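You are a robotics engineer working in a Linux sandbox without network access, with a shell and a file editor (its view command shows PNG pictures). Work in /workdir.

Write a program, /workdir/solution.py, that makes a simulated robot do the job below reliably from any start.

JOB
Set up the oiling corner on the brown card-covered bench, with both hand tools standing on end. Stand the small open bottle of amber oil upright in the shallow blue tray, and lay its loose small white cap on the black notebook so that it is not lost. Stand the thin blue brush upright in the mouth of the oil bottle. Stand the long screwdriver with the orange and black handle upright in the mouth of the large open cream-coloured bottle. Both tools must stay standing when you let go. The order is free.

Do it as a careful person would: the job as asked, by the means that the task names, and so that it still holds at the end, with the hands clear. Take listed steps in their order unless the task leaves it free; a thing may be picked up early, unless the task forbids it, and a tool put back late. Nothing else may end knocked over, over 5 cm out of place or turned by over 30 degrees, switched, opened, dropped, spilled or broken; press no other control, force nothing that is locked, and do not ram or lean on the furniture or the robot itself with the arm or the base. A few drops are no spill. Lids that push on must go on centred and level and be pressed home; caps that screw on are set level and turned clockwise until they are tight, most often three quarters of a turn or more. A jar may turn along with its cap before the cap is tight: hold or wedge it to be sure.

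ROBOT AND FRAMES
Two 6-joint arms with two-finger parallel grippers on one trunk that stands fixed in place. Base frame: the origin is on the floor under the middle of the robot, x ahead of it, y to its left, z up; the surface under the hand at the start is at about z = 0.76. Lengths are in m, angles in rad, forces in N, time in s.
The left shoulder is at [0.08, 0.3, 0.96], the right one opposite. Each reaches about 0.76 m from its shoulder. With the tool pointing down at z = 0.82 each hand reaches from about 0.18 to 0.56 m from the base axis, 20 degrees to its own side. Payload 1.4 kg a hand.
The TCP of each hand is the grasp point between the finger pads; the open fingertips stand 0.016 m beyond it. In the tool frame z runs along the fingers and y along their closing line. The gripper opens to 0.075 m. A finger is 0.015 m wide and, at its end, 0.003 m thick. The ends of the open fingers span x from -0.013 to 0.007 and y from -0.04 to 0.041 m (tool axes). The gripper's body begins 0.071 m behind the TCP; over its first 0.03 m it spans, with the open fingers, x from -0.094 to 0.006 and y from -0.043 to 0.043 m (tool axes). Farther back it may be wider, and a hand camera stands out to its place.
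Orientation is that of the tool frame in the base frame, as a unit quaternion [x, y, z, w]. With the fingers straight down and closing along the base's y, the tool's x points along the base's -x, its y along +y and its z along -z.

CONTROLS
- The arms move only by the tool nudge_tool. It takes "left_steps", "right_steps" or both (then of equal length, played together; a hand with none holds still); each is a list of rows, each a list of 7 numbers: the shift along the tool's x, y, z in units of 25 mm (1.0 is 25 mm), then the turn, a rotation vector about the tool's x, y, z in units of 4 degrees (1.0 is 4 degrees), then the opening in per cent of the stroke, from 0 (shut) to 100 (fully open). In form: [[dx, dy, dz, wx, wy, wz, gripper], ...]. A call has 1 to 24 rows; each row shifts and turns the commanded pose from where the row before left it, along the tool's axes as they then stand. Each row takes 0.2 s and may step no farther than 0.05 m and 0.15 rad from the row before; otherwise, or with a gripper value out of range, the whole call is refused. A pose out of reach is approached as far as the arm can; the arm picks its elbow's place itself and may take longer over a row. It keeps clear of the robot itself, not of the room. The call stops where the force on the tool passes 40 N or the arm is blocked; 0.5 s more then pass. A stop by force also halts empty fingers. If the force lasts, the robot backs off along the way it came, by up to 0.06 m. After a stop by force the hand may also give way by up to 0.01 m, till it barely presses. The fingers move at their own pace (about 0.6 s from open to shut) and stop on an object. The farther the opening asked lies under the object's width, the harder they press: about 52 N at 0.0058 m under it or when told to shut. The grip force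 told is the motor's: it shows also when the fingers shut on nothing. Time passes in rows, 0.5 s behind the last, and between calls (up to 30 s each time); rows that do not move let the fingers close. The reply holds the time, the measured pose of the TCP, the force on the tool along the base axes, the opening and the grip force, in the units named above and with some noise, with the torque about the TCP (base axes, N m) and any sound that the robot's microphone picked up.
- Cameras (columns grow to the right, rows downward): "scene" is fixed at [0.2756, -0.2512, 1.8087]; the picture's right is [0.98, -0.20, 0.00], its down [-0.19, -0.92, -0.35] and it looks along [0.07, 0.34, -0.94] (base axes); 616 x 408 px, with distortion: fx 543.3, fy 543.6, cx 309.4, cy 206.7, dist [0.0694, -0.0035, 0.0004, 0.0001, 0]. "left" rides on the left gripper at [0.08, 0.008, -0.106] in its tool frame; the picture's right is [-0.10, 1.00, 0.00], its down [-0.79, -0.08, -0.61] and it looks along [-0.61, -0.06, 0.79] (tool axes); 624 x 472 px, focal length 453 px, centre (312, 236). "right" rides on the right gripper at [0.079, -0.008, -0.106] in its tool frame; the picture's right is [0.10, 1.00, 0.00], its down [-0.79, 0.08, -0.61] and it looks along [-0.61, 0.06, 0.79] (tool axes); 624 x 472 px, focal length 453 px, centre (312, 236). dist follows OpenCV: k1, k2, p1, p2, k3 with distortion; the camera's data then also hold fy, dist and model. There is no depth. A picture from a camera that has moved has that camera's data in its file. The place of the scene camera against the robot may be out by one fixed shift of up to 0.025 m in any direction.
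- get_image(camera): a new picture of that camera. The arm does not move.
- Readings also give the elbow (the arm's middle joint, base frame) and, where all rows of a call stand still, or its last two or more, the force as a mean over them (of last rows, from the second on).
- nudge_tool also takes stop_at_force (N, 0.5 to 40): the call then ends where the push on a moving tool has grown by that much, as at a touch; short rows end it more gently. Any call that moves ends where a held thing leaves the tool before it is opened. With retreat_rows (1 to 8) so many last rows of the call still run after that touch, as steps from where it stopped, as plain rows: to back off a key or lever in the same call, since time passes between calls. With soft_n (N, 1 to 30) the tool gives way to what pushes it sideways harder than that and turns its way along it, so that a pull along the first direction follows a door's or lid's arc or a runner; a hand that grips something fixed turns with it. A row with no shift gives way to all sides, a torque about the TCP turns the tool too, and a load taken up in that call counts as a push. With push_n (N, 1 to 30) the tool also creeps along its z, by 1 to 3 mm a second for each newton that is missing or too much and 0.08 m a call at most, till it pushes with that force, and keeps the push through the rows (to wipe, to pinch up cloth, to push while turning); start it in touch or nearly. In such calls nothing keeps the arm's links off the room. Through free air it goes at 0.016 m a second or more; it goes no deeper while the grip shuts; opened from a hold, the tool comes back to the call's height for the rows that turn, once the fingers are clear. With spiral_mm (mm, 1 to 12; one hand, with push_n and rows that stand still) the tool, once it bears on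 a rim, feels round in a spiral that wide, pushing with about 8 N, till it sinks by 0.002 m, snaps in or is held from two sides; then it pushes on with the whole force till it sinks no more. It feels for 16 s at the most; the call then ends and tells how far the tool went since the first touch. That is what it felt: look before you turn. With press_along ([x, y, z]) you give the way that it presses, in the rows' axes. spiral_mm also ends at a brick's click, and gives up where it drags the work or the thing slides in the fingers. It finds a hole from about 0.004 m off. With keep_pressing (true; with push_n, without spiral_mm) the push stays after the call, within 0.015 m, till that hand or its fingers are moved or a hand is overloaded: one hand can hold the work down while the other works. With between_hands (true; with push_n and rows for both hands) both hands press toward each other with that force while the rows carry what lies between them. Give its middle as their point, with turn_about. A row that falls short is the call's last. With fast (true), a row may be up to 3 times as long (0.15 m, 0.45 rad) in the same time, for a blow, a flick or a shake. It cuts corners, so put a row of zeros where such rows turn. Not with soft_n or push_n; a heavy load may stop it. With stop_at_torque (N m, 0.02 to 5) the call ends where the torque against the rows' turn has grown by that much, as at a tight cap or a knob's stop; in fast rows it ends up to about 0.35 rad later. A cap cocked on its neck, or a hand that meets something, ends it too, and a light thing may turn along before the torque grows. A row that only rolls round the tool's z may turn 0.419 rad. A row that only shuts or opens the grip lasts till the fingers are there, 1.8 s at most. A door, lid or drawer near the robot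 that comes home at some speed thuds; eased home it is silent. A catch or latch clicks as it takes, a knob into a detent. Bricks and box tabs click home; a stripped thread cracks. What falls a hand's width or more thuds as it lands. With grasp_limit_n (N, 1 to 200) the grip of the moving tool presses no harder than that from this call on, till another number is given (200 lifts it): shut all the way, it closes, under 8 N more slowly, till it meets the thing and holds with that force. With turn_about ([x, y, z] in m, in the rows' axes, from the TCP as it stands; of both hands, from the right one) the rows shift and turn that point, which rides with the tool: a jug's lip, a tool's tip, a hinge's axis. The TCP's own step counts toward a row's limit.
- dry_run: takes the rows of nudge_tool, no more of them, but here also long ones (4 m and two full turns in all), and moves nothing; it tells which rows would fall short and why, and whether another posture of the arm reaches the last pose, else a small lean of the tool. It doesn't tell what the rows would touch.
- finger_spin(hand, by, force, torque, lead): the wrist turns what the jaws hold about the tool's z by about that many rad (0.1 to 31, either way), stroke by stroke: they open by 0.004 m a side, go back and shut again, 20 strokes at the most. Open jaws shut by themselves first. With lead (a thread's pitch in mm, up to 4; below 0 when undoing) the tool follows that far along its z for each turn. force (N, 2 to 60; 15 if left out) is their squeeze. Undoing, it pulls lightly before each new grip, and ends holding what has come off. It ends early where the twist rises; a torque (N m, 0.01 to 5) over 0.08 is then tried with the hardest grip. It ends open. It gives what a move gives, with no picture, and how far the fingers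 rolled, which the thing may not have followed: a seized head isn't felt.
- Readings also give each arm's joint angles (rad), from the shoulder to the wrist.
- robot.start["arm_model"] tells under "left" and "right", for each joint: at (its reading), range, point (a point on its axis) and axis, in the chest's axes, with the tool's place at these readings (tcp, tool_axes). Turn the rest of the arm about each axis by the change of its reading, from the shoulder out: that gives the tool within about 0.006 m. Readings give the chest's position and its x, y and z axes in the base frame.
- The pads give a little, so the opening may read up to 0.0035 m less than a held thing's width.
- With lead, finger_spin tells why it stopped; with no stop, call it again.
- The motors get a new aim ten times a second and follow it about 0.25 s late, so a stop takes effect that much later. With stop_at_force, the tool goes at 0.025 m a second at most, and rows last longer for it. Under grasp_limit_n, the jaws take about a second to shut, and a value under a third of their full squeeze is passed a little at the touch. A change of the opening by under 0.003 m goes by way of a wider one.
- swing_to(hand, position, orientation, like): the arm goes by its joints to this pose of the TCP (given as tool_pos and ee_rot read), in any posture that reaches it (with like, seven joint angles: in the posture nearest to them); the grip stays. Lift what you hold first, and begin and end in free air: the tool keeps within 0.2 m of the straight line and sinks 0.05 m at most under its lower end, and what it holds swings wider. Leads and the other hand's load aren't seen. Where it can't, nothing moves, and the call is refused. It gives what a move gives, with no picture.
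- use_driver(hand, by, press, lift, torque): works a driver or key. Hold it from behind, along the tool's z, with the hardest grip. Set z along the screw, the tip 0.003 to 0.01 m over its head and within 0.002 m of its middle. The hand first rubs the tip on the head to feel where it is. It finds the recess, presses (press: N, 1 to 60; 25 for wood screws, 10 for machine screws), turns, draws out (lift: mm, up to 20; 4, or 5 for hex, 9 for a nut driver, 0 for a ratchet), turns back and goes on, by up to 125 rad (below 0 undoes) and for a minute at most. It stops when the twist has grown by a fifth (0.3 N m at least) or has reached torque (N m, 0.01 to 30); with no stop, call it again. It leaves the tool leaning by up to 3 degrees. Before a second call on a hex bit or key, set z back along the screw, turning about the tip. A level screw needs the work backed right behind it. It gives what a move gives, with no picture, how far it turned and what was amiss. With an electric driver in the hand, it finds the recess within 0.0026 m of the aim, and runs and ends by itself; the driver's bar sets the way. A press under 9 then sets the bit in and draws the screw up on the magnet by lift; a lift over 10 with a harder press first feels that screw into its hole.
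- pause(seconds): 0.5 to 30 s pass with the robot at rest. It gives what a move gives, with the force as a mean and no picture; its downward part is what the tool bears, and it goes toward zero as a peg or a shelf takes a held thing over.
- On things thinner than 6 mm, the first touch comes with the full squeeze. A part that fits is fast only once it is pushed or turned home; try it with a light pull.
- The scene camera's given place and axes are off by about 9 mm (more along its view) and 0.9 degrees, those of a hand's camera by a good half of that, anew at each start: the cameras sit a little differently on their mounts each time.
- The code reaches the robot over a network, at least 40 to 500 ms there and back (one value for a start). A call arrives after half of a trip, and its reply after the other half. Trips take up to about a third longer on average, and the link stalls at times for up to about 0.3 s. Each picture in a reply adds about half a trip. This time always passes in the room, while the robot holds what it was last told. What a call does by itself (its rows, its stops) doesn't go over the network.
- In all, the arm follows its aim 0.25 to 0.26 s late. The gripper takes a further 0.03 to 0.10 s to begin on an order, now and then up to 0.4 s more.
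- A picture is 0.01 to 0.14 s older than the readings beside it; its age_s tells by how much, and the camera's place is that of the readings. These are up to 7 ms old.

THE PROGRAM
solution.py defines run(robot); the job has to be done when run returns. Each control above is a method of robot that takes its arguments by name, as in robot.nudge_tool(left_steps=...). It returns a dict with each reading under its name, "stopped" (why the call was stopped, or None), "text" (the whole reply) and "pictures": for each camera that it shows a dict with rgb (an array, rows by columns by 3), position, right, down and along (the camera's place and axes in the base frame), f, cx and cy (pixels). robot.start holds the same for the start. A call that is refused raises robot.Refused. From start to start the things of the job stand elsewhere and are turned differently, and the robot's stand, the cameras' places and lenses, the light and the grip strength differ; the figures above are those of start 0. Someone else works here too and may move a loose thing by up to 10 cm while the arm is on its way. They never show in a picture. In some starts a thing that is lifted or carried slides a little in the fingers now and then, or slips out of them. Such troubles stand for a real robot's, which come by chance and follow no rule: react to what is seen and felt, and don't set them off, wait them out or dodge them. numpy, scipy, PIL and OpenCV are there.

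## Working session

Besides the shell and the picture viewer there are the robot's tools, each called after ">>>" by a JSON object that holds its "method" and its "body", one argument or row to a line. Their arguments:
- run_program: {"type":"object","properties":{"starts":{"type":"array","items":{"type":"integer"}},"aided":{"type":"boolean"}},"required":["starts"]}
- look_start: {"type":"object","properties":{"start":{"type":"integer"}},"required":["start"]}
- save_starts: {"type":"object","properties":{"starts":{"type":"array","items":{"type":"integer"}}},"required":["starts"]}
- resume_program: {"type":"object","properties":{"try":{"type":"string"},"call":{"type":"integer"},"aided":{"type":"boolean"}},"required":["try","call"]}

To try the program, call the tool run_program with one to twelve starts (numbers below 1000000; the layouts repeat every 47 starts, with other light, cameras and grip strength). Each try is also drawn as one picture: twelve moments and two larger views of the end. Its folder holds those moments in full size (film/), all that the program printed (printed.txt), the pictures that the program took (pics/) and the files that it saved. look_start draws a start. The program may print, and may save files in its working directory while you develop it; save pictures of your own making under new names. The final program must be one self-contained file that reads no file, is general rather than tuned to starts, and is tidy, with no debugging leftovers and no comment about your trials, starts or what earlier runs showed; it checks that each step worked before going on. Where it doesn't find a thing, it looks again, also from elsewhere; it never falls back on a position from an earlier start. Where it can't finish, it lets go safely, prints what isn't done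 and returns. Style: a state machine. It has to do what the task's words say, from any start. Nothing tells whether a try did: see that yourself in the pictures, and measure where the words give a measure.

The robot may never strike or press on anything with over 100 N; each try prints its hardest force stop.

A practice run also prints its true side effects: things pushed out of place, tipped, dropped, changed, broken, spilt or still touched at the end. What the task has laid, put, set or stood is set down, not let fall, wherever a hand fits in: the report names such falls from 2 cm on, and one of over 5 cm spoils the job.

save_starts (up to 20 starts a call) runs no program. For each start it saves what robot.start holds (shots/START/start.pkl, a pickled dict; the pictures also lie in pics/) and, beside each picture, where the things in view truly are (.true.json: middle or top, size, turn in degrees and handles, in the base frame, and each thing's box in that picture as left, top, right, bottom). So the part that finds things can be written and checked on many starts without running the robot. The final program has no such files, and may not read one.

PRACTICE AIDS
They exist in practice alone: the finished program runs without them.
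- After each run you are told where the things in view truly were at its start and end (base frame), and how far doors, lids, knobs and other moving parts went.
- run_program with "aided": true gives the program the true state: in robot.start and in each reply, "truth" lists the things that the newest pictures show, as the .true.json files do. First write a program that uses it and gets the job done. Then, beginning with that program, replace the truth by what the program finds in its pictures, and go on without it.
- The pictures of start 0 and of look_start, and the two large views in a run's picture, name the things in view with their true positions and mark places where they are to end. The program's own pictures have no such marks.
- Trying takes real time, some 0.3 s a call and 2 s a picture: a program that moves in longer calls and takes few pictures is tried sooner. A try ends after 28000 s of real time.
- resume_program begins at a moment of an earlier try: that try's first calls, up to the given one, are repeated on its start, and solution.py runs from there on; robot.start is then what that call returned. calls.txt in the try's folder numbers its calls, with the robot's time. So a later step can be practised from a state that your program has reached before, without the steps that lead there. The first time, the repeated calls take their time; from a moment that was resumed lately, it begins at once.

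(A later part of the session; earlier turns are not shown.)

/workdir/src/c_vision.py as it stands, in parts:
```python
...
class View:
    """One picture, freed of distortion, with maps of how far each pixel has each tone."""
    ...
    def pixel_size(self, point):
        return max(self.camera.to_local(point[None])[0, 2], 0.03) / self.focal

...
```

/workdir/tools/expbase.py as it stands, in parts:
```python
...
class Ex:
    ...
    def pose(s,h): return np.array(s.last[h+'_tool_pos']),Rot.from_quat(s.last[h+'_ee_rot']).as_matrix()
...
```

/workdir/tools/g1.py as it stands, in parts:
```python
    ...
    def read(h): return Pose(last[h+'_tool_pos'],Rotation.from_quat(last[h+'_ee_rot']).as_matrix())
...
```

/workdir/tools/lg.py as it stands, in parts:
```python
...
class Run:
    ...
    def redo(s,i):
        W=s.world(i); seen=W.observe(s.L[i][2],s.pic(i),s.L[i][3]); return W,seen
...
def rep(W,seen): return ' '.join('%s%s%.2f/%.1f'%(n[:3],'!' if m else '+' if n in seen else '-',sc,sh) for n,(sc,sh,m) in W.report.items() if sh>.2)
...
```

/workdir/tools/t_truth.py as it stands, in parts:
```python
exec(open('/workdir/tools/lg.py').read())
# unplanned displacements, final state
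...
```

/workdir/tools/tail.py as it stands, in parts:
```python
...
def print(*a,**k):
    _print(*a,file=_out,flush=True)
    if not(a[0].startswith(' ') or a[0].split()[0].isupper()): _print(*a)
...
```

>>> {"method": "run_program", "body": {
  "starts": [2,4,5,6,7,8,10,13,16,18],
  "aided": true
}}

```text
start 2: the program did not end by itself; ended at 192 s after 96 calls; force stops 0; side effects: none; picture: runs/018_start2/film.png
truly, at the start (base frame, m): small oil bottle middle [0.554, -0.186, 0.809], turned 32.0 degrees; bobbin tray middle [0.42, 0.01, 0.769], turned 90.0 degrees; small lint brush middle [0.29, -0.129, 0.764], turned 107.0 degrees; cross screwdriver middle [0.236, -0.05, 0.777], turned -91.0 degrees; large glue bottle middle [0.458, -0.124, 0.846], turned 98.0 degrees; lid middle [0.32, 0.06, 0.768], turned 90.0 degrees; tally book middle [0.264, 0.217, 0.768], turned -93.0 degrees; masking tape roll middle [0.382, -0.2, 0.782], turned 90.0 degrees; shoe upper middle [0.528, 0.211, 0.829], its own corners [[0.536, 0.293, 0.813], [0.472, 0.272, 0.814], [0.517, 0.112, 0.813], [0.594, 0.137, 0.811]], 100% lying open; shoe upper middle [0.527, 0.211, 0.826], its own corners [[0.536, 0.293, 0.811], [0.472, 0.272, 0.81], [0.517, 0.112, 0.81], [0.593, 0.137, 0.809]], 100% lying open; shoe upper middle [0.527, 0.211, 0.824], its own corners [[0.536, 0.293, 0.807], [0.472, 0.272, 0.808], [0.517, 0.112, 0.807], [0.593, 0.137, 0.807]], 100% lying open; shoe upper middle [0.527, 0.211, 0.821], its own corners [[0.536, 0.293, 0.805], [0.472, 0.272, 0.805], [0.517, 0.112, 0.804], [0.593, 0.137, 0.804]], 100% lying open; shoe upper middle [0.528, 0.211, 0.818], its own corners [[0.536, 0.293, 0.802], [0.472, 0.272, 0.802], [0.518,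 0.112, 0.802], [0.593, 0.137, 0.802]], 100% lying open; shoe upper middle [0.528, 0.211, 0.816], its own corners [[0.536, 0.293, 0.8], [0.473, 0.272, 0.8], [0.518, 0.112, 0.8], [0.593, 0.137, 0.8]], 100% lying open; red basket middle [0.577, 0.196, 0.814], turned 108.0 degrees; black insole board pack middle [0.577, 0.196, 0.782], turned 108.0 degrees
truly, at the end (base frame, m): small oil bottle middle [0.418, 0.01, 0.814], turned 51.0 degrees; bobbin tray middle [0.42, 0.01, 0.769], turned 90.0 degrees; small lint brush middle [0.29, -0.129, 0.764], turned 107.0 degrees; cross screwdriver middle [0.236, -0.05, 0.777], turned -91.0 degrees; large glue bottle middle [0.458, -0.124, 0.846], turned 98.0 degrees; lid middle [0.271, 0.214, 0.781], turned 105.0 degrees; tally book middle [0.264, 0.217, 0.768], turned -92.0 degrees; masking tape roll middle [0.382, -0.2, 0.782], turned 90.0 degrees; strap snippet middle [0.328, -0.012, 0.762], its own corners [[0.336, -0.021, 0.762], [0.333, -0.002, 0.762], [0.319, -0.004, 0.762], [0.322, -0.023, 0.762]], 100% lying open; small tape roll middle [0.625, -0.217, 0.766], turned 90.0 degrees; strap snippet middle [0.642, -0.156, 0.761], its own corners [[0.644, -0.167, 0.761], [0.649, -0.149, 0.762], [0.64, -0.144, 0.762], [0.635, -0.163, 0.761]], 100% lying open; shoe upper middle [0.632, -0.039, 0.783], its own corners [[0.711, -0.064, 0.762], [0.704, 0.002, 0.762], [0.538, -0.009, 0.763], [0.546, -0.088, 0.763]], 95% lying open; shoe upper middle [0.634, -0.039, 0.785], its own corners [[0.712, -0.064, 0.764], [0.705, 0.002, 0.764], [0.539, -0.009, 0.766], [0.548, -0.088, 0.766]], 97% lying open; shoe upper middle [0.635, -0.039, 0.788], its own corners [[0.713, -0.064, 0.766], [0.706, 0.002, 0.766], [0.54, -0.009, 0.77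], [0.549, -0.089, 0.769]], 96% lying open; shoe upper middle [0.636, -0.039, 0.791], its own corners [[0.714, -0.064, 0.768], [0.707, 0.003, 0.768], [0.541, -0.008, 0.774], [0.55, -0.089, 0.772]], 97% lying open; shoe upper middle [0.638, -0.039, 0.793], its own corners [[0.715, -0.064, 0.77], [0.708, 0.003, 0.771], [0.543, -0.008, 0.778], [0.552, -0.089, 0.775]], 96% lying open

start 4: the program ran to its end; ended at 563 s after 221 calls; force stops 0; side effects: none; picture: runs/018_start4/film.png
truly, at the start (base frame, m): small oil bottle middle [0.6, -0.207, 0.809], turned 96.0 degrees; bobbin tray middle [0.42, -0.04, 0.769], turned 90.0 degrees; small lint brush middle [0.239, -0.18, 0.764], turned 119.0 degrees; cross screwdriver middle [0.246, -0.013, 0.777], turned 107.0 degrees; large glue bottle middle [0.458, -0.174, 0.846], turned 98.0 degrees; lid middle [0.32, 0.01, 0.768], turned 90.0 degrees; tally book middle [0.286, 0.227, 0.768], turned -4.0 degrees; masking tape roll middle [0.382, -0.25, 0.782], turned 90.0 degrees; shoe upper middle [0.528, 0.161, 0.829], its own corners [[0.536, 0.243, 0.813], [0.472, 0.222, 0.814], [0.517, 0.062, 0.813], [0.594, 0.087, 0.811]], 100% lying open; shoe upper middle [0.527, 0.161, 0.826], its own corners [[0.536, 0.243, 0.811], [0.472, 0.222, 0.81], [0.517, 0.062, 0.81], [0.593, 0.087, 0.809]], 100% lying open; shoe upper middle [0.527, 0.161, 0.824], its own corners [[0.536, 0.243, 0.807], [0.472, 0.222, 0.808], [0.517, 0.062, 0.807], [0.593, 0.087, 0.807]], 100% lying open; shoe upper middle [0.527, 0.161, 0.821], its own corners [[0.536, 0.243, 0.805], [0.472, 0.222, 0.805], [0.517, 0.062, 0.804], [0.593, 0.087, 0.804]], 100% lying open; shoe upper middle [0.528, 0.161, 0.818], its own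 corners [[0.536, 0.243, 0.802], [0.472, 0.222, 0.802], [0.518, 0.062, 0.802], [0.593, 0.087, 0.802]], 100% lying open; shoe upper middle [0.528, 0.161, 0.816], its own corners [[0.536, 0.243, 0.8], [0.473, 0.222, 0.8], [0.518, 0.062, 0.8], [0.593, 0.087, 0.8]], 100% lying open; red basket middle [0.577, 0.146, 0.814], turned 108.0 degrees; small tape roll middle [0.625, -0.267, 0.766], turned 90.0 degrees
truly, at the end (base frame, m): small oil bottle middle [0.419, -0.039, 0.814], turned 36.0 degrees; bobbin tray middle [0.42, -0.04, 0.769], turned 90.0 degrees; small lint brush middle [0.421, -0.035, 0.825], turned 94.0 degrees; cross screwdriver middle [0.455, -0.174, 0.928], turned 64.0 degrees; large glue bottle middle [0.458, -0.174, 0.846], turned 98.0 degrees; lid middle [0.286, 0.224, 0.781], turned 112.0 degrees; tally book middle [0.286, 0.227, 0.768], turned -4.0 degrees; masking tape roll middle [0.382, -0.25, 0.782], turned 90.0 degrees
end t562 calls 221 cpu 105

start 5: the program ran to its end; ended at 760 s after 333 calls; force stops 0; side effects: none; picture: runs/018_start5/film.png
truly, at the start (base frame, m): small oil bottle middle [0.605, -0.231, 0.809], turned 91.0 degrees; bobbin tray middle [0.47, -0.09, 0.769], turned 90.0 degrees; small lint brush middle [0.354, -0.207, 0.764], turned -83.0 degrees; cross screwdriver middle [0.297, -0.104, 0.777], turned -81.0 degrees; large glue bottle middle [0.508, -0.224, 0.846], turned 98.0 degrees; lid middle [0.37, -0.04, 0.768], turned 90.0 degrees; tally book middle [0.325, 0.148, 0.768], turned 167.0 degrees; masking tape roll middle [0.432, -0.3, 0.782], turned 90.0 degrees; strap snippet middle [0.378, -0.112, 0.762], its own corners [[0.386, -0.121, 0.762], [0.383, -0.102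, 0.762], [0.369, -0.104, 0.762], [0.372, -0.123, 0.762]], 100% lying open; shoe upper middle [0.578, 0.111, 0.829], its own corners [[0.586, 0.193, 0.813], [0.522, 0.172, 0.814], [0.567, 0.012, 0.813], [0.644, 0.037, 0.811]], 100% lying open; shoe upper middle [0.577, 0.111, 0.826], its own corners [[0.586, 0.193, 0.811], [0.522, 0.172, 0.81], [0.567, 0.012, 0.81], [0.643, 0.037, 0.809]], 100% lying open; shoe upper middle [0.577, 0.111, 0.824], its own corners [[0.586, 0.193, 0.807], [0.522, 0.172, 0.808], [0.567, 0.012, 0.807], [0.643, 0.037, 0.807]], 100% lying open; shoe upper middle [0.577, 0.111, 0.821], its own corners [[0.586, 0.193, 0.805], [0.522, 0.172, 0.805], [0.567, 0.012, 0.804], [0.643, 0.037, 0.804]], 100% lying open; shoe upper middle [0.578, 0.111, 0.818], its own corners [[0.586, 0.193, 0.802], [0.522, 0.172, 0.802], [0.568, 0.012, 0.802], [0.643, 0.037, 0.802]], 100% lying open; shoe upper middle [0.578, 0.111, 0.816], its own corners [[0.586, 0.193, 0.8], [0.523, 0.172, 0.8], [0.568, 0.012, 0.8], [0.643, 0.037, 0.8]], 100% lying open; small tape roll middle [0.675, -0.317, 0.766], turned 90.0 degrees
truly, at the end (base frame, m): small oil bottle middle [0.464, -0.087, 0.814], turned 104.0 degrees; bobbin tray middle [0.468, -0.084, 0.769], turned 88.0 degrees; small lint brush middle [0.466, -0.087, 0.825], turned 178.0 degrees; cross screwdriver middle [0.465, -0.194, 0.928], turned 55.0 degrees; large glue bottle middle [0.467, -0.195, 0.846], turned 99.0 degrees; lid middle [0.324, 0.149, 0.781], turned 128.0 degrees; tally book middle [0.325, 0.15, 0.768], turned 166.0 degrees; masking tape roll middle [0.432, -0.3, 0.782], turned 90.0 degrees
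grasp: the fingers don't hold the white cap
grasp: the fingers don't hold the white cap
grasp: the fingers don't hold the white cap
carry: the right arm stopped: stopped in row 13 (right hand): the held thing left the tool; the commanded pose is now the measured one
grasp: the right arm stopped: stopped in row 5 (right hand): the held thing left the tool; the commanded pose is now the measured one
reach: the screwdriver is not where it was
end t758 calls 333 cpu 139

start 6: the simulator could not run this start; take another

start 7: the program ran to its end; ended at 665 s after 309 calls; force stops 0; side effects: none; picture: runs/018_start7/film.png
truly, at the start (base frame, m): small oil bottle middle [0.613, -0.141, 0.809], turned 113.0 degrees; bobbin tray middle [0.47, 0.01, 0.769], turned 90.0 degrees; small lint brush middle [0.405, -0.028, 0.766], turned -98.0 degrees; cross screwdriver middle [0.299, 0.007, 0.777], turned 103.0 degrees; large glue bottle middle [0.573, -0.231, 0.846], turned 0.0 degrees; lid middle [0.37, 0.06, 0.768], turned 90.0 degrees; tally book middle [0.299, 0.248, 0.768], turned 161.0 degrees; masking tape roll middle [0.432, -0.2, 0.782], turned 90.0 degrees; shoe upper middle [0.578, 0.211, 0.829], its own corners [[0.586, 0.293, 0.813], [0.522, 0.272, 0.814], [0.567, 0.112, 0.813], [0.644, 0.137, 0.811]], 100% lying open; shoe upper middle [0.577, 0.211, 0.826], its own corners [[0.586, 0.293, 0.811], [0.522, 0.272, 0.81], [0.567, 0.112, 0.81], [0.643, 0.137, 0.809]], 100% lying open; shoe upper middle [0.577, 0.211, 0.824], its own corners [[0.586, 0.293, 0.807], [0.522, 0.272, 0.808], [0.567, 0.112, 0.807], [0.643, 0.137, 0.807]], 100% lying open; shoe upper middle [0.577, 0.211, 0.821], its own corners [[0.586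, 0.293, 0.805], [0.522, 0.272, 0.805], [0.567, 0.112, 0.804], [0.643, 0.137, 0.804]], 100% lying open; shoe upper middle [0.578, 0.211, 0.818], its own corners [[0.586, 0.293, 0.802], [0.522, 0.272, 0.802], [0.568, 0.112, 0.802], [0.643, 0.137, 0.802]], 100% lying open; shoe upper middle [0.578, 0.211, 0.816], its own corners [[0.586, 0.293, 0.8], [0.523, 0.272, 0.8], [0.568, 0.112, 0.8], [0.643, 0.137, 0.8]], 100% lying open; red basket middle [0.627, 0.196, 0.814], turned 108.0 degrees; black insole board pack middle [0.627, 0.196, 0.782], turned 108.0 degrees
truly, at the end (base frame, m): small oil bottle middle [0.473, 0.016, 0.814], turned 139.0 degrees; bobbin tray middle [0.47, 0.01, 0.769], turned 90.0 degrees; small lint brush middle [0.474, 0.014, 0.825], turned 179.0 degrees; cross screwdriver middle [0.571, -0.233, 0.929], turned -92.0 degrees; large glue bottle middle [0.573, -0.231, 0.846], turned 0.0 degrees; lid middle [0.302, 0.247, 0.781], turned 132.0 degrees; tally book middle [0.299, 0.248, 0.768], turned 161.0 degrees
find: the left arm did not get where it was sent
choose: the left arm did not get where it was sent
choose: the left arm did not get where it was sent
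choose: the left arm did not get where it was sent
choose: the left arm did not get where it was sent
lower: the screwdriver has met something
lower: the screwdriver has met something
align: the left arm did not get where it was sent
Not done: standing the brush in the oil bottle
end t665 calls 309 cpu 121

start 8: the simulator could not run this start; take another

start 10: the program ran to its end; ended at 612 s after 336 calls; force stops 1, the hardest at 40 N; side effects: none; picture: runs/018_start10/film.png
truly, at the start (base frame, m): small oil bottle middle [0.607, -0.259, 0.809], turned -121.0 degrees; bobbin tray middle [0.47, -0.09, 0.769], turned 90.0 degrees; small lint brush middle [0.396, -0.221, 0.764], turned 161.0 degrees; cross screwdriver middle [0.286, -0.175, 0.775], turned 78.0 degrees; large glue bottle middle [0.508, -0.224, 0.846], turned 98.0 degrees; lid middle [0.37, -0.04, 0.768], turned 90.0 degrees; tally book middle [0.35, 0.12, 0.768], turned 180.0 degrees; masking tape roll middle [0.432, -0.3, 0.782], turned 90.0 degrees; strap snippet middle [0.378, -0.112, 0.762], its own corners [[0.386, -0.121, 0.762], [0.383, -0.102, 0.762], [0.369, -0.104, 0.762], [0.372, -0.123, 0.762]], 100% lying open; shoe upper middle [0.578, 0.111, 0.829], its own corners [[0.586, 0.193, 0.813], [0.522, 0.172, 0.814], [0.567, 0.012, 0.813], [0.644, 0.037, 0.811]], 100% lying open; shoe upper middle [0.577, 0.111, 0.826], its own corners [[0.586, 0.193, 0.811], [0.522, 0.172, 0.81], [0.567, 0.012, 0.81], [0.643, 0.037, 0.809]], 100% lying open; shoe upper middle [0.577, 0.111, 0.824], its own corners [[0.586, 0.193, 0.807], [0.522, 0.172, 0.808], [0.567, 0.012, 0.807], [0.643, 0.037, 0.807]], 100% lying open; shoe upper middle [0.577, 0.111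, 0.821], its own corners [[0.586, 0.193, 0.805], [0.522, 0.172, 0.805], [0.567, 0.012, 0.804], [0.643, 0.037, 0.804]], 100% lying open; shoe upper middle [0.578, 0.111, 0.818], its own corners [[0.586, 0.193, 0.802], [0.522, 0.172, 0.802], [0.568, 0.012, 0.802], [0.643, 0.037, 0.802]], 100% lying open; shoe upper middle [0.578, 0.111, 0.816], its own corners [[0.586, 0.193, 0.8], [0.523, 0.172, 0.8], [0.568, 0.012, 0.8], [0.643, 0.037, 0.8]], 100% lying open; small tape roll middle [0.675, -0.317, 0.766], turned 90.0 degrees
truly, at the end (base frame, m): small oil bottle middle [0.472, -0.089, 0.814], turned -124.0 degrees; bobbin tray middle [0.47, -0.09, 0.769], turned 90.0 degrees; small lint brush middle [0.472, -0.088, 0.825], turned 180.0 degrees; cross screwdriver middle [0.508, -0.221, 0.93], turned 52.0 degrees; large glue bottle middle [0.508, -0.224, 0.846], turned 98.0 degrees; lid middle [0.354, 0.124, 0.781], turned 127.0 degrees; tally book middle [0.35, 0.12, 0.768], turned -180.0 degrees; masking tape roll middle [0.432, -0.3, 0.782], turned 90.0 degrees
carry: no clear way for the white cap
carry: no clear way for the white cap
carry: no clear way for the white cap
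carry: no clear way for the white cap
let_go: the right arm did not get where it was sent
reach: something is in the fingers' way
recover: the right arm did not get where it was sent
lower: the left arm stopped: stopped in row 1 (left hand): the force on the tool passed its limit at 40 N (the readings are from after the stop); the commanded pose is now the measured one
Not done: laying the white cap on the notebook
end t611 calls 336 cpu 135

start 13: the program ran to its end; ended at 706 s after 338 calls; force stops 0; side effects: none; picture: runs/018_start13/film.png
truly, at the start (base frame, m): small oil bottle middle [0.56, -0.221, 0.809], turned -104.0 degrees; bobbin tray middle [0.47, 0.01, 0.769], turned 90.0 degrees; small lint brush middle [0.38, -0.035, 0.766], turned -126.0 degrees; cross screwdriver middle [0.295, -0.057, 0.775], turned 93.0 degrees; large glue bottle middle [0.508, -0.124, 0.846], turned 98.0 degrees; lid middle [0.37, 0.06, 0.768], turned 90.0 degrees; tally book middle [0.35, 0.22, 0.768], turned 180.0 degrees; masking tape roll middle [0.432, -0.2, 0.782], turned 90.0 degrees; shoe upper middle [0.578, 0.211, 0.829], its own corners [[0.586, 0.293, 0.813], [0.522, 0.272, 0.814], [0.567, 0.112, 0.813], [0.644, 0.137, 0.811]], 100% lying open; shoe upper middle [0.577, 0.211, 0.826], its own corners [[0.586, 0.293, 0.811], [0.522, 0.272, 0.81], [0.567, 0.112, 0.81], [0.643, 0.137, 0.809]], 100% lying open; shoe upper middle [0.577, 0.211, 0.824], its own corners [[0.586, 0.293, 0.807], [0.522, 0.272, 0.808], [0.567, 0.112, 0.807], [0.643, 0.137, 0.807]], 100% lying open; shoe upper middle [0.577, 0.211, 0.821], its own corners [[0.586, 0.293, 0.805], [0.522, 0.272, 0.805], [0.567, 0.112, 0.804], [0.643, 0.137, 0.804]], 100%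 lying open; shoe upper middle [0.578, 0.211, 0.818], its own corners [[0.586, 0.293, 0.802], [0.522, 0.272, 0.802], [0.568, 0.112, 0.802], [0.643, 0.137, 0.802]], 100% lying open; shoe upper middle [0.578, 0.211, 0.816], its own corners [[0.586, 0.293, 0.8], [0.523, 0.272, 0.8], [0.568, 0.112, 0.8], [0.643, 0.137, 0.8]], 100% lying open; red basket middle [0.627, 0.196, 0.814], turned 108.0 degrees; black insole board pack middle [0.627, 0.196, 0.782], turned 108.0 degrees
truly, at the end (base frame, m): small oil bottle middle [0.481, 0.006, 0.814], turned -58.0 degrees; bobbin tray middle [0.48, 0.006, 0.769], turned 83.0 degrees; small lint brush middle [0.48, 0.005, 0.825], turned -15.0 degrees; cross screwdriver middle [0.507, -0.122, 0.93], turned 89.0 degrees; large glue bottle middle [0.508, -0.124, 0.846], turned 98.0 degrees; lid middle [0.347, 0.219, 0.781], turned 99.0 degrees; tally book middle [0.35, 0.22, 0.768], turned 180.0 degrees; masking tape roll middle [0.432, -0.2, 0.782], turned 90.0 degrees
grasp: the fingers don't hold the white cap
carry: the right arm stopped: stopped in row 6 (right hand): the held thing left the tool; the commanded pose is now the measured one
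align: the screwdriver is not to be seen at the goal
align: the screwdriver is not to be seen at the goal
align: the screwdriver is not to be seen at the goal
align: the screwdriver is not to be seen at the goal
Not done: standing the screwdriver in the cream bottle
end t706 calls 338 cpu 128

start 16: the simulator could not run this start; take another

start 18: the program ran to its end; ended at 591 s after 253 calls; force stops 0; side effects: none; picture: runs/018_start18/film.png
truly, at the start (base frame, m): small oil bottle middle [0.504, -0.336, 0.809], turned 134.0 degrees; bobbin tray middle [0.42, -0.09, 0.769], turned 90.0 degrees; small lint brush middle [0.338, -0.141, 0.766], turned 107.0 degrees; cross screwdriver middle [0.231, -0.149, 0.775], turned 100.0 degrees; large glue bottle middle [0.458, -0.224, 0.846], turned 98.0 degrees; lid middle [0.32, -0.04, 0.768], turned 90.0 degrees; tally book middle [0.283, 0.122, 0.768], turned 7.0 degrees; masking tape roll middle [0.382, -0.3, 0.782], turned 90.0 degrees; strap snippet middle [0.328, -0.112, 0.762], its own corners [[0.336, -0.121, 0.762], [0.333, -0.102, 0.762], [0.319, -0.104, 0.762], [0.322, -0.123, 0.762]], 100% lying open; shoe upper middle [0.528, 0.111, 0.829], its own corners [[0.536, 0.193, 0.813], [0.472, 0.172, 0.814], [0.517, 0.012, 0.813], [0.594, 0.037, 0.811]], 100% lying open; shoe upper middle [0.527, 0.111, 0.826], its own corners [[0.536, 0.193, 0.811], [0.472, 0.172, 0.81], [0.517, 0.012, 0.81], [0.593, 0.037, 0.809]], 100% lying open; shoe upper middle [0.527, 0.111, 0.824], its own corners [[0.536, 0.193, 0.807], [0.472, 0.172, 0.808], [0.517, 0.012, 0.807], [0.593, 0.037, 0.807]], 100% lying open; shoe upper middle [0.527, 0.111, 0.821], its own corners [[0.536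, 0.193, 0.805], [0.472, 0.172, 0.805], [0.517, 0.012, 0.804], [0.593, 0.037, 0.804]], 100% lying open; shoe upper middle [0.528, 0.111, 0.818], its own corners [[0.536, 0.193, 0.802], [0.472, 0.172, 0.802], [0.518, 0.012, 0.802], [0.593, 0.037, 0.802]], 100% lying open; shoe upper middle [0.528, 0.111, 0.816], its own corners [[0.536, 0.193, 0.8], [0.473, 0.172, 0.8], [0.518, 0.012, 0.8], [0.593, 0.037, 0.8]], 100% lying open; red basket middle [0.577, 0.096, 0.814], turned 108.0 degrees
truly, at the end (base frame, m): small oil bottle middle [0.419, -0.094, 0.814], turned 168.0 degrees; bobbin tray middle [0.42, -0.09, 0.769], turned 90.0 degrees; small lint brush middle [0.419, -0.093, 0.825], turned -74.0 degrees; cross screwdriver middle [0.457, -0.222, 0.927], turned 18.0 degrees; large glue bottle middle [0.458, -0.224, 0.846], turned 98.0 degrees; lid middle [0.289, 0.125, 0.781], turned 111.0 degrees; tally book middle [0.283, 0.122, 0.768], turned 7.0 degrees; masking tape roll middle [0.382, -0.3, 0.782], turned 90.0 degrees; lid middle [0.662, -0.373, 0.945], turned 90.0 degrees
end t590 calls 253 cpu 111
```

```bash
cd /workdir; export OMP_NUM_THREADS=1 OPENBLAS_NUM_THREADS=1; ls runs/018_start2; cat runs/018_start2/printed.txt; tail -12 runs/018_start2/dev.txt; tail -3 runs/018_start2/calls.txt; grep -E "^[A-Z]" runs/018_start4/dev.txt | cut -c1-80 | head -50; python tools/t_truth.py 018_start4 018_start5 018_start7 018_start1
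```

```text
calls.txt
dev.txt
film
film.png
pics
printed.txt
solution.py
      settle 2.0: 13.6 0.6 strain 5.0 err [-0.5 -0.  -0.2]
      settle 1.5: 8.8 1.1 strain 3.9 err [0.3 0.9 0.5]
LET_GO oil c85 t167 cpu35 width 0.0212 
CHOOSE oil c87 t170 cpu35  
   L28 c90 s tra+0.98/1.0 not+0.83/1.0 glu+0.98/1.0 oil+0.80/1.0 cap+0.97/1.0 scr+0.92/1.0 bru+0.92/1.0
FIND oil c90 t180 cpu36  
CHOOSE oil c90 t180 cpu36  
   L29 c91 s tra+0.99/1.0 not+0.83/1.0 glu+0.98/1.0 oil+0.79/1.0 cap+0.97/1.0 scr+0.91/1.0 bru+0.92/1.0
FIND brush c91 t180 cpu36  
PLAN brush c91 t180 cpu36  
REACH brush c91 t180 cpu37 right brush m1.18 w9 tilt25 
   L30 c95 s tra+0.99/1.0 not+0.83/1.0 glu+0.94/1.0 oil+0.80/1.0 cap+0.97/1.0 scr+0.88/1.0 bru+0.95/0.8
94 189.2 s nudge_tool
95 189.3 s get_image
96 192.1 s get_image
SURVEY None c4 t9 cpu0  
CHOOSE None c31 t90 cpu15  
FIND cap c34 t99 cpu16  
PLAN cap c34 t99 cpu16  
REACH cap c34 t99 cpu19 left cap m1.79 w28 tilt29 
GRASP cap c45 t120 cpu22  
CARRY cap c48 t126 cpu23 width 0.0268 
ALIGN cap c50 t130 cpu23 width 0.0268 
LOWER cap c52 t132 cpu23  
LET_GO cap c58 t139 cpu23 width 0.0268 
CHOOSE cap c60 t143 cpu23  
FIND cap c62 t148 cpu24  
CHOOSE cap c62 t148 cpu24  
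FIND oil c63 t148 cpu24  
PLAN oil c63 t148 cpu24  
REACH oil c63 t148 cpu26 right oil m1.68 w52 tilt59 
GRASP oil c71 t164 cpu27  
CARRY oil c75 t169 cpu27 width 0.0508 
ALIGN oil c78 t178 cpu28 width 0.0508 
LOWER oil c91 t212 cpu49  
LET_GO oil c95 t217 cpu49 width 0.0508 
CHOOSE oil c97 t222 cpu49  
FIND oil c101 t235 cpu49  
CHOOSE oil c101 t235 cpu49  
FIND brush c102 t235 cpu50  
PLAN brush c102 t235 cpu50  
REACH brush c102 t235 cpu51 right brush m1.41 w9 tilt9 
GRASP brush c112 t254 cpu52  
CARRY brush c116 t260 cpu52 width 0.0080 
ALIGN brush c119 t270 cpu52 width 0.0080 
LOWER brush c131 t294 cpu55  
LET_GO brush c140 t307 cpu55 width 0.0080 
CHOOSE brush c142 t311 cpu55  
FIND brush c146 t324 cpu56  
CHOOSE brush c151 t338 cpu57  
FIND screwdriver c153 t344 cpu58  
PLAN screwdriver c153 t344 cpu58  
REACH screwdriver c153 t344 cpu59 left screwdriver m1.87 w32 tilt3 
GRASP screwdriver c161 t361 cpu60  
CARRY screwdriver c165 t366 cpu60 width 0.0324 
ALIGN screwdriver c168 t376 cpu61 width 0.0324 
LOWER screwdriver c175 t394 cpu62  
LET_GO screwdriver c200 t504 cpu100 width 0.0324 
CHOOSE screwdriver c202 t508 cpu100  lean 0.1
FIND screwdriver c206 t521 cpu101  
CHOOSE screwdriver c210 t531 cpu102  lean 4.0
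FIND cap c212 t536 cpu103  
CHOOSE cap c212 t536 cpu103  lean 3.9
FIND oil c213 t536 cpu103  
CHOOSE oil c213 t536 cpu103  lean 4.0
018_start10
  L49 c153 reach/brush screwdriver [ 0.311 -0.151  0.775 79.   ] d [25. 24.  0.  1.]
  L84 c284 choose/cap notebook [   0.35     0.12     0.768 -180.   ] d [   0.    0.    0. -360.]
  END oil-tray [2. 1.] cap-nb [ 4.  4. 13.] brush [ 0.  1. 11.] 90 scr [ 0.  3. 84.] 90
018_start13
  L16 c46 choose/cap tray [ 0.48   0.006  0.769 84.   ] d [10. -4.  0. -6.]
  END oil-tray [1. 0.] cap-nb [-3. -1. 13.] brush [-1. -1. 11.] 94 scr [-1.  2. 84.] 87Traceback (most recent call last):
  File "/workdir/tools/t_truth.py", line 4, in <module>
    R=Run(d); last={}; print(d); was=set(); T={}
  File "<string>", line 4, in __init__
FileNotFoundError: [Errno 2] No such file or directory: '/workdir/runs/018_start16/log.pkl'
```

```bash
cd /workdir; export OMP_NUM_THREADS=1 OPENBLAS_NUM_THREADS=1; free -m; cat /sys/fs/cgroup/memory.max /sys/fs/cgroup/memory.events 2>/dev/null; dmesg 2>/dev/null | tail -3; sed -n '/ALIGN oil/,/LET_GO oil/p;/LOWER screwdriver/,/LET_GO scr/p' runs/018_start4/dev.txt; ls runs/018_start2/pics | tail -4
```

```text
               total        used        free      shared  buff/cache   available
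Mem:            3984         354        3272          13         581        3630
Swap:              0           0           0
ALIGN oil c78 t178 cpu28 width 0.0508 
   L26 c79 s tra+0.82/0.4 not+0.80/0.9 glu+0.94/1.0 cap+0.92/1.0 scr+0.68/0.3 bru+0.92/0.9
   L27 c82 l tra+0.83/0.4 glu-0.53/0.8 oil-0.30/0.7 bru+1.00/0.6
   L28 c84 l tra+0.92/0.7 glu+0.83/0.7 oil-0.34/0.8 scr+0.65/0.5
   L29 c87 l tra+0.65/0.4 glu+0.84/0.7 oil-0.39/0.9 scr+0.79/0.5 bru+0.88/0.4
   L30 c89 l tra+0.62/0.4 glu-0.55/0.2 oil+0.66/1.0 scr-0.48/0.3
      settle 1.5: 7.2 2.0 0.8 strain 5.7 err [-0.7 -0.2 -0.2]
LOWER oil c91 t212 cpu49  
      settle 2.0: 12.8 1.8 strain 1.6 err [-0.3 -1.5  1. ]
      settle 2.0: 14.0 0.8 strain 7.2 err [ 0.2 -0.7  0.3]
      settle 1.5: 9.3 1.8 0.7 strain 3.8 err [ 0.4 -0.3 -0.1]
LET_GO oil c95 t217 cpu49 width 0.0508 
LOWER screwdriver c175 t394 cpu62  
      settle 2.0: 22.9 3.9 5.3 0.8 strain 19.1 err [ 0.5 -0.6 -0. ]
      settle 2.0: 22.8 3.2 2.5 0.8 strain 4.5 err [-0.1  0.7 -0.4]
      settle 2.0: 22.4 8.0 7.5 3.1 strain 21.5 err [-0.7  0.7 -3. ]
      settle 2.0: 19.9 10.4 2.2 2.5 strain 10.8 err [-0.2  0.6 -2.4]
      settle 2.0: 20.5 2.6 6.6 1.2 strain 21.4 err [-0.5  1.1  0. ]
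   L53 c191 s tra+0.96/1.0 not+0.84/1.0 glu-0.42/0.2 oil+0.73/0.9 cap+0.90/1.0 bru+0.95/0.6
   L54 c192 r tra+0.91/0.4 not+0.68/0.7 glu+0.91/0.5 oil+0.84/0.6 scr+0.70/0.7 bru+1.00/0.7
   L55 c195 r glu+0.80/0.9 scr-0.43/0.3
   L56 c197 r tra-0.39/0.2 glu+0.93/0.8 cap-0.00/1.0 scr+0.60/0.7
      settle 0.8: 9.1 5.7 0.5 strain 2.7 err [0.2 0.2 0.3]
      settle 1.5: 5.3 2.6 strain 5.1 err [ 0.6 -0.4  2.5]
LET_GO screwdriver c200 t504 cpu100 width 0.0324 
115_scene.json
115_scene.png
116_right.json
116_right.png
```

```bash
cd /workdir; export OMP_NUM_THREADS=1 OPENBLAS_NUM_THREADS=1; cat > tools/t_cost.py <<'E'
exec(open('/workdir/tools/lg.py').read())
import tracemalloc
_s=View.search
def search(self,kind,pose,reach,swing,*a,**k):
    t=time.time(); tracemalloc.reset_peak(); r=_s(self,kind,pose,reach,swing,*a,**k); pk=tracemalloc.get_traced_memory()[1]/1e6
    if time.time()-t>1 or pk>100: print('   search',kind.label,'reach',reach,'swing',swing,'px %.4f'%self.pixel_size(pose.p),'%.1fs %.0fMB'%(time.time()-t,pk),'score %.2f'%r[0])
    return r
View.search=search; tracemalloc.start()
R=Run(sys.argv[1])
for i in eval(sys.argv[2]):
    t=time.time(); W,seen=R.redo(i); print(i,R.L[i][2],'%.1fs'%(time.time()-t),rep(W,seen))
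E
python tools/t_cost.py 018_start4 "[27,28,29,30,54,55,56]"
```

```text
   search cream bottle reach 0.13 swing 3.141592653589793 px 0.0010 1.5s 59MB score 0.49
27 left 3.1s tra+0.83/0.4 glu-0.53/0.8 oil-0.30/0.7 bru+1.00/0.6
28 left 1.6s tra+0.92/0.7 glu+0.83/0.7 oil-0.34/0.8 scr+0.65/0.5 tap+0.63/0.8 sho-0.49/0.4
29 left 2.1s tra+0.65/0.4 glu+0.84/0.7 oil-0.39/0.9 scr+0.79/0.5 bru+0.88/0.4 tap+0.73/0.5
   search blue tray reach 0.01781872723108699 swing 0.15 px 0.0009 0.1s 114MB score 0.62
   search cream bottle reach 0.019141919973283288 swing 0.5 px 0.0011 0.4s 114MB score 0.55
   search oil bottle reach 0.026161468132320873 swing 0.3 px 0.0008 0.1s 114MB score 0.66
   search screwdriver reach 0.017399269005141355 swing 0.15 px 0.0010 0.4s 114MB score 0.48
   search tape roll reach 0.019511148216692073 swing 0.15 px 0.0013 0.1s 114MB score 0.90
   search shoe reach 0.02049009040813809 swing 0.15 px 0.0009 0.1s 114MB score 0.49
30 left 1.5s tra+0.62/0.4 glu-0.55/0.2 oil+0.66/1.0 scr-0.48/0.3 tap+0.90/0.6 sho-0.49/0.3
   search blue tray reach 0.018443176382921173 swing 0.15 px 0.0010 0.1s 136MB score 0.91
   search basket reach 0.019736023584533084 swing 0.15 px 0.0014 0.1s 136MB score 0.54
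   search notebook reach 0.020844560938408627 swing 0.15 px 0.0016 0.2s 136MB score 0.68
   search cream bottle reach 0.018733382921468977 swing 0.5 px 0.0007 0.4s 136MB score 0.91
   search oil bottle reach 0.018380379932681327 swing 0.15 px 0.0010 0.1s 136MB score 0.84
   search screwdriver reach 0.030542732922694174 swing 0.3 px 0.0006 0.6s 137MB score 0.70
   search blue brush reach 0.025735483690371423 swing 0.3 px 0.0010 0.0s 136MB score 1.00
54 right 2.0s tra+0.91/0.4 bas+0.54/0.6 not+0.68/0.7 glu+0.91/0.5 oil+0.84/0.6 scr+0.70/0.7 bru+1.00/0.7
   search basket reach 0.020043737334497783 swing 0.15 px 0.0014 0.1s 158MB score 0.11
   search cream bottle reach 0.018170191166691458 swing 0.5 px 0.0010 0.4s 159MB score 0.80
   search screwdriver reach 0.03040059152488768 swing 0.3 px 0.0008 0.7s 159MB score 0.43
   search tape roll reach 0.01784002338537758 swing 0.15 px 0.0008 0.1s 158MB score 0.78
   search shoe reach 0.02005433827135157 swing 0.15 px 0.0013 0.1s 158MB score 0.51
55 right 1.7s bas-0.11/0.2 glu+0.80/0.9 scr-0.43/0.3 tap+0.78/1.0 sho-0.51/0.4
   search blue tray reach 0.016910921895419727 swing 0.15 px 0.0011 0.1s 181MB score 0.39
   search basket reach 0.01958377886623525 swing 0.15 px 0.0014 0.1s 181MB score 0.50
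   search cream bottle reach 0.016969266320798752 swing 0.5 px 0.0010 0.4s 181MB score 0.93
   search white cap reach 0.02081263513336669 swing 0.15 px 0.0013 0.1s 181MB score 0.00
   search white cap reach 0.13 swing 3.141592653589793 px 0.0013 0.0s 183MB score 0.01
   search white cap reach 0.01 swing 0.1 px 0.0012 0.1s 181MB score 0.00
   search screwdriver reach 0.02978565861879256 swing 0.3 px 0.0007 0.6s 181MB score 0.60
   search tape roll reach 0.01666321243988947 swing 0.15 px 0.0009 0.1s 181MB score 0.75
   search shoe reach 0.019136241717131942 swing 0.15 px 0.0012 0.1s 181MB score 0.79
56 right 2.0s tra-0.39/0.2 bas+0.50/0.3 glu+0.93/0.8 cap-0.00/1.0 scr+0.60/0.7 tap+0.75/0.6 sho+0.79/0.7
```

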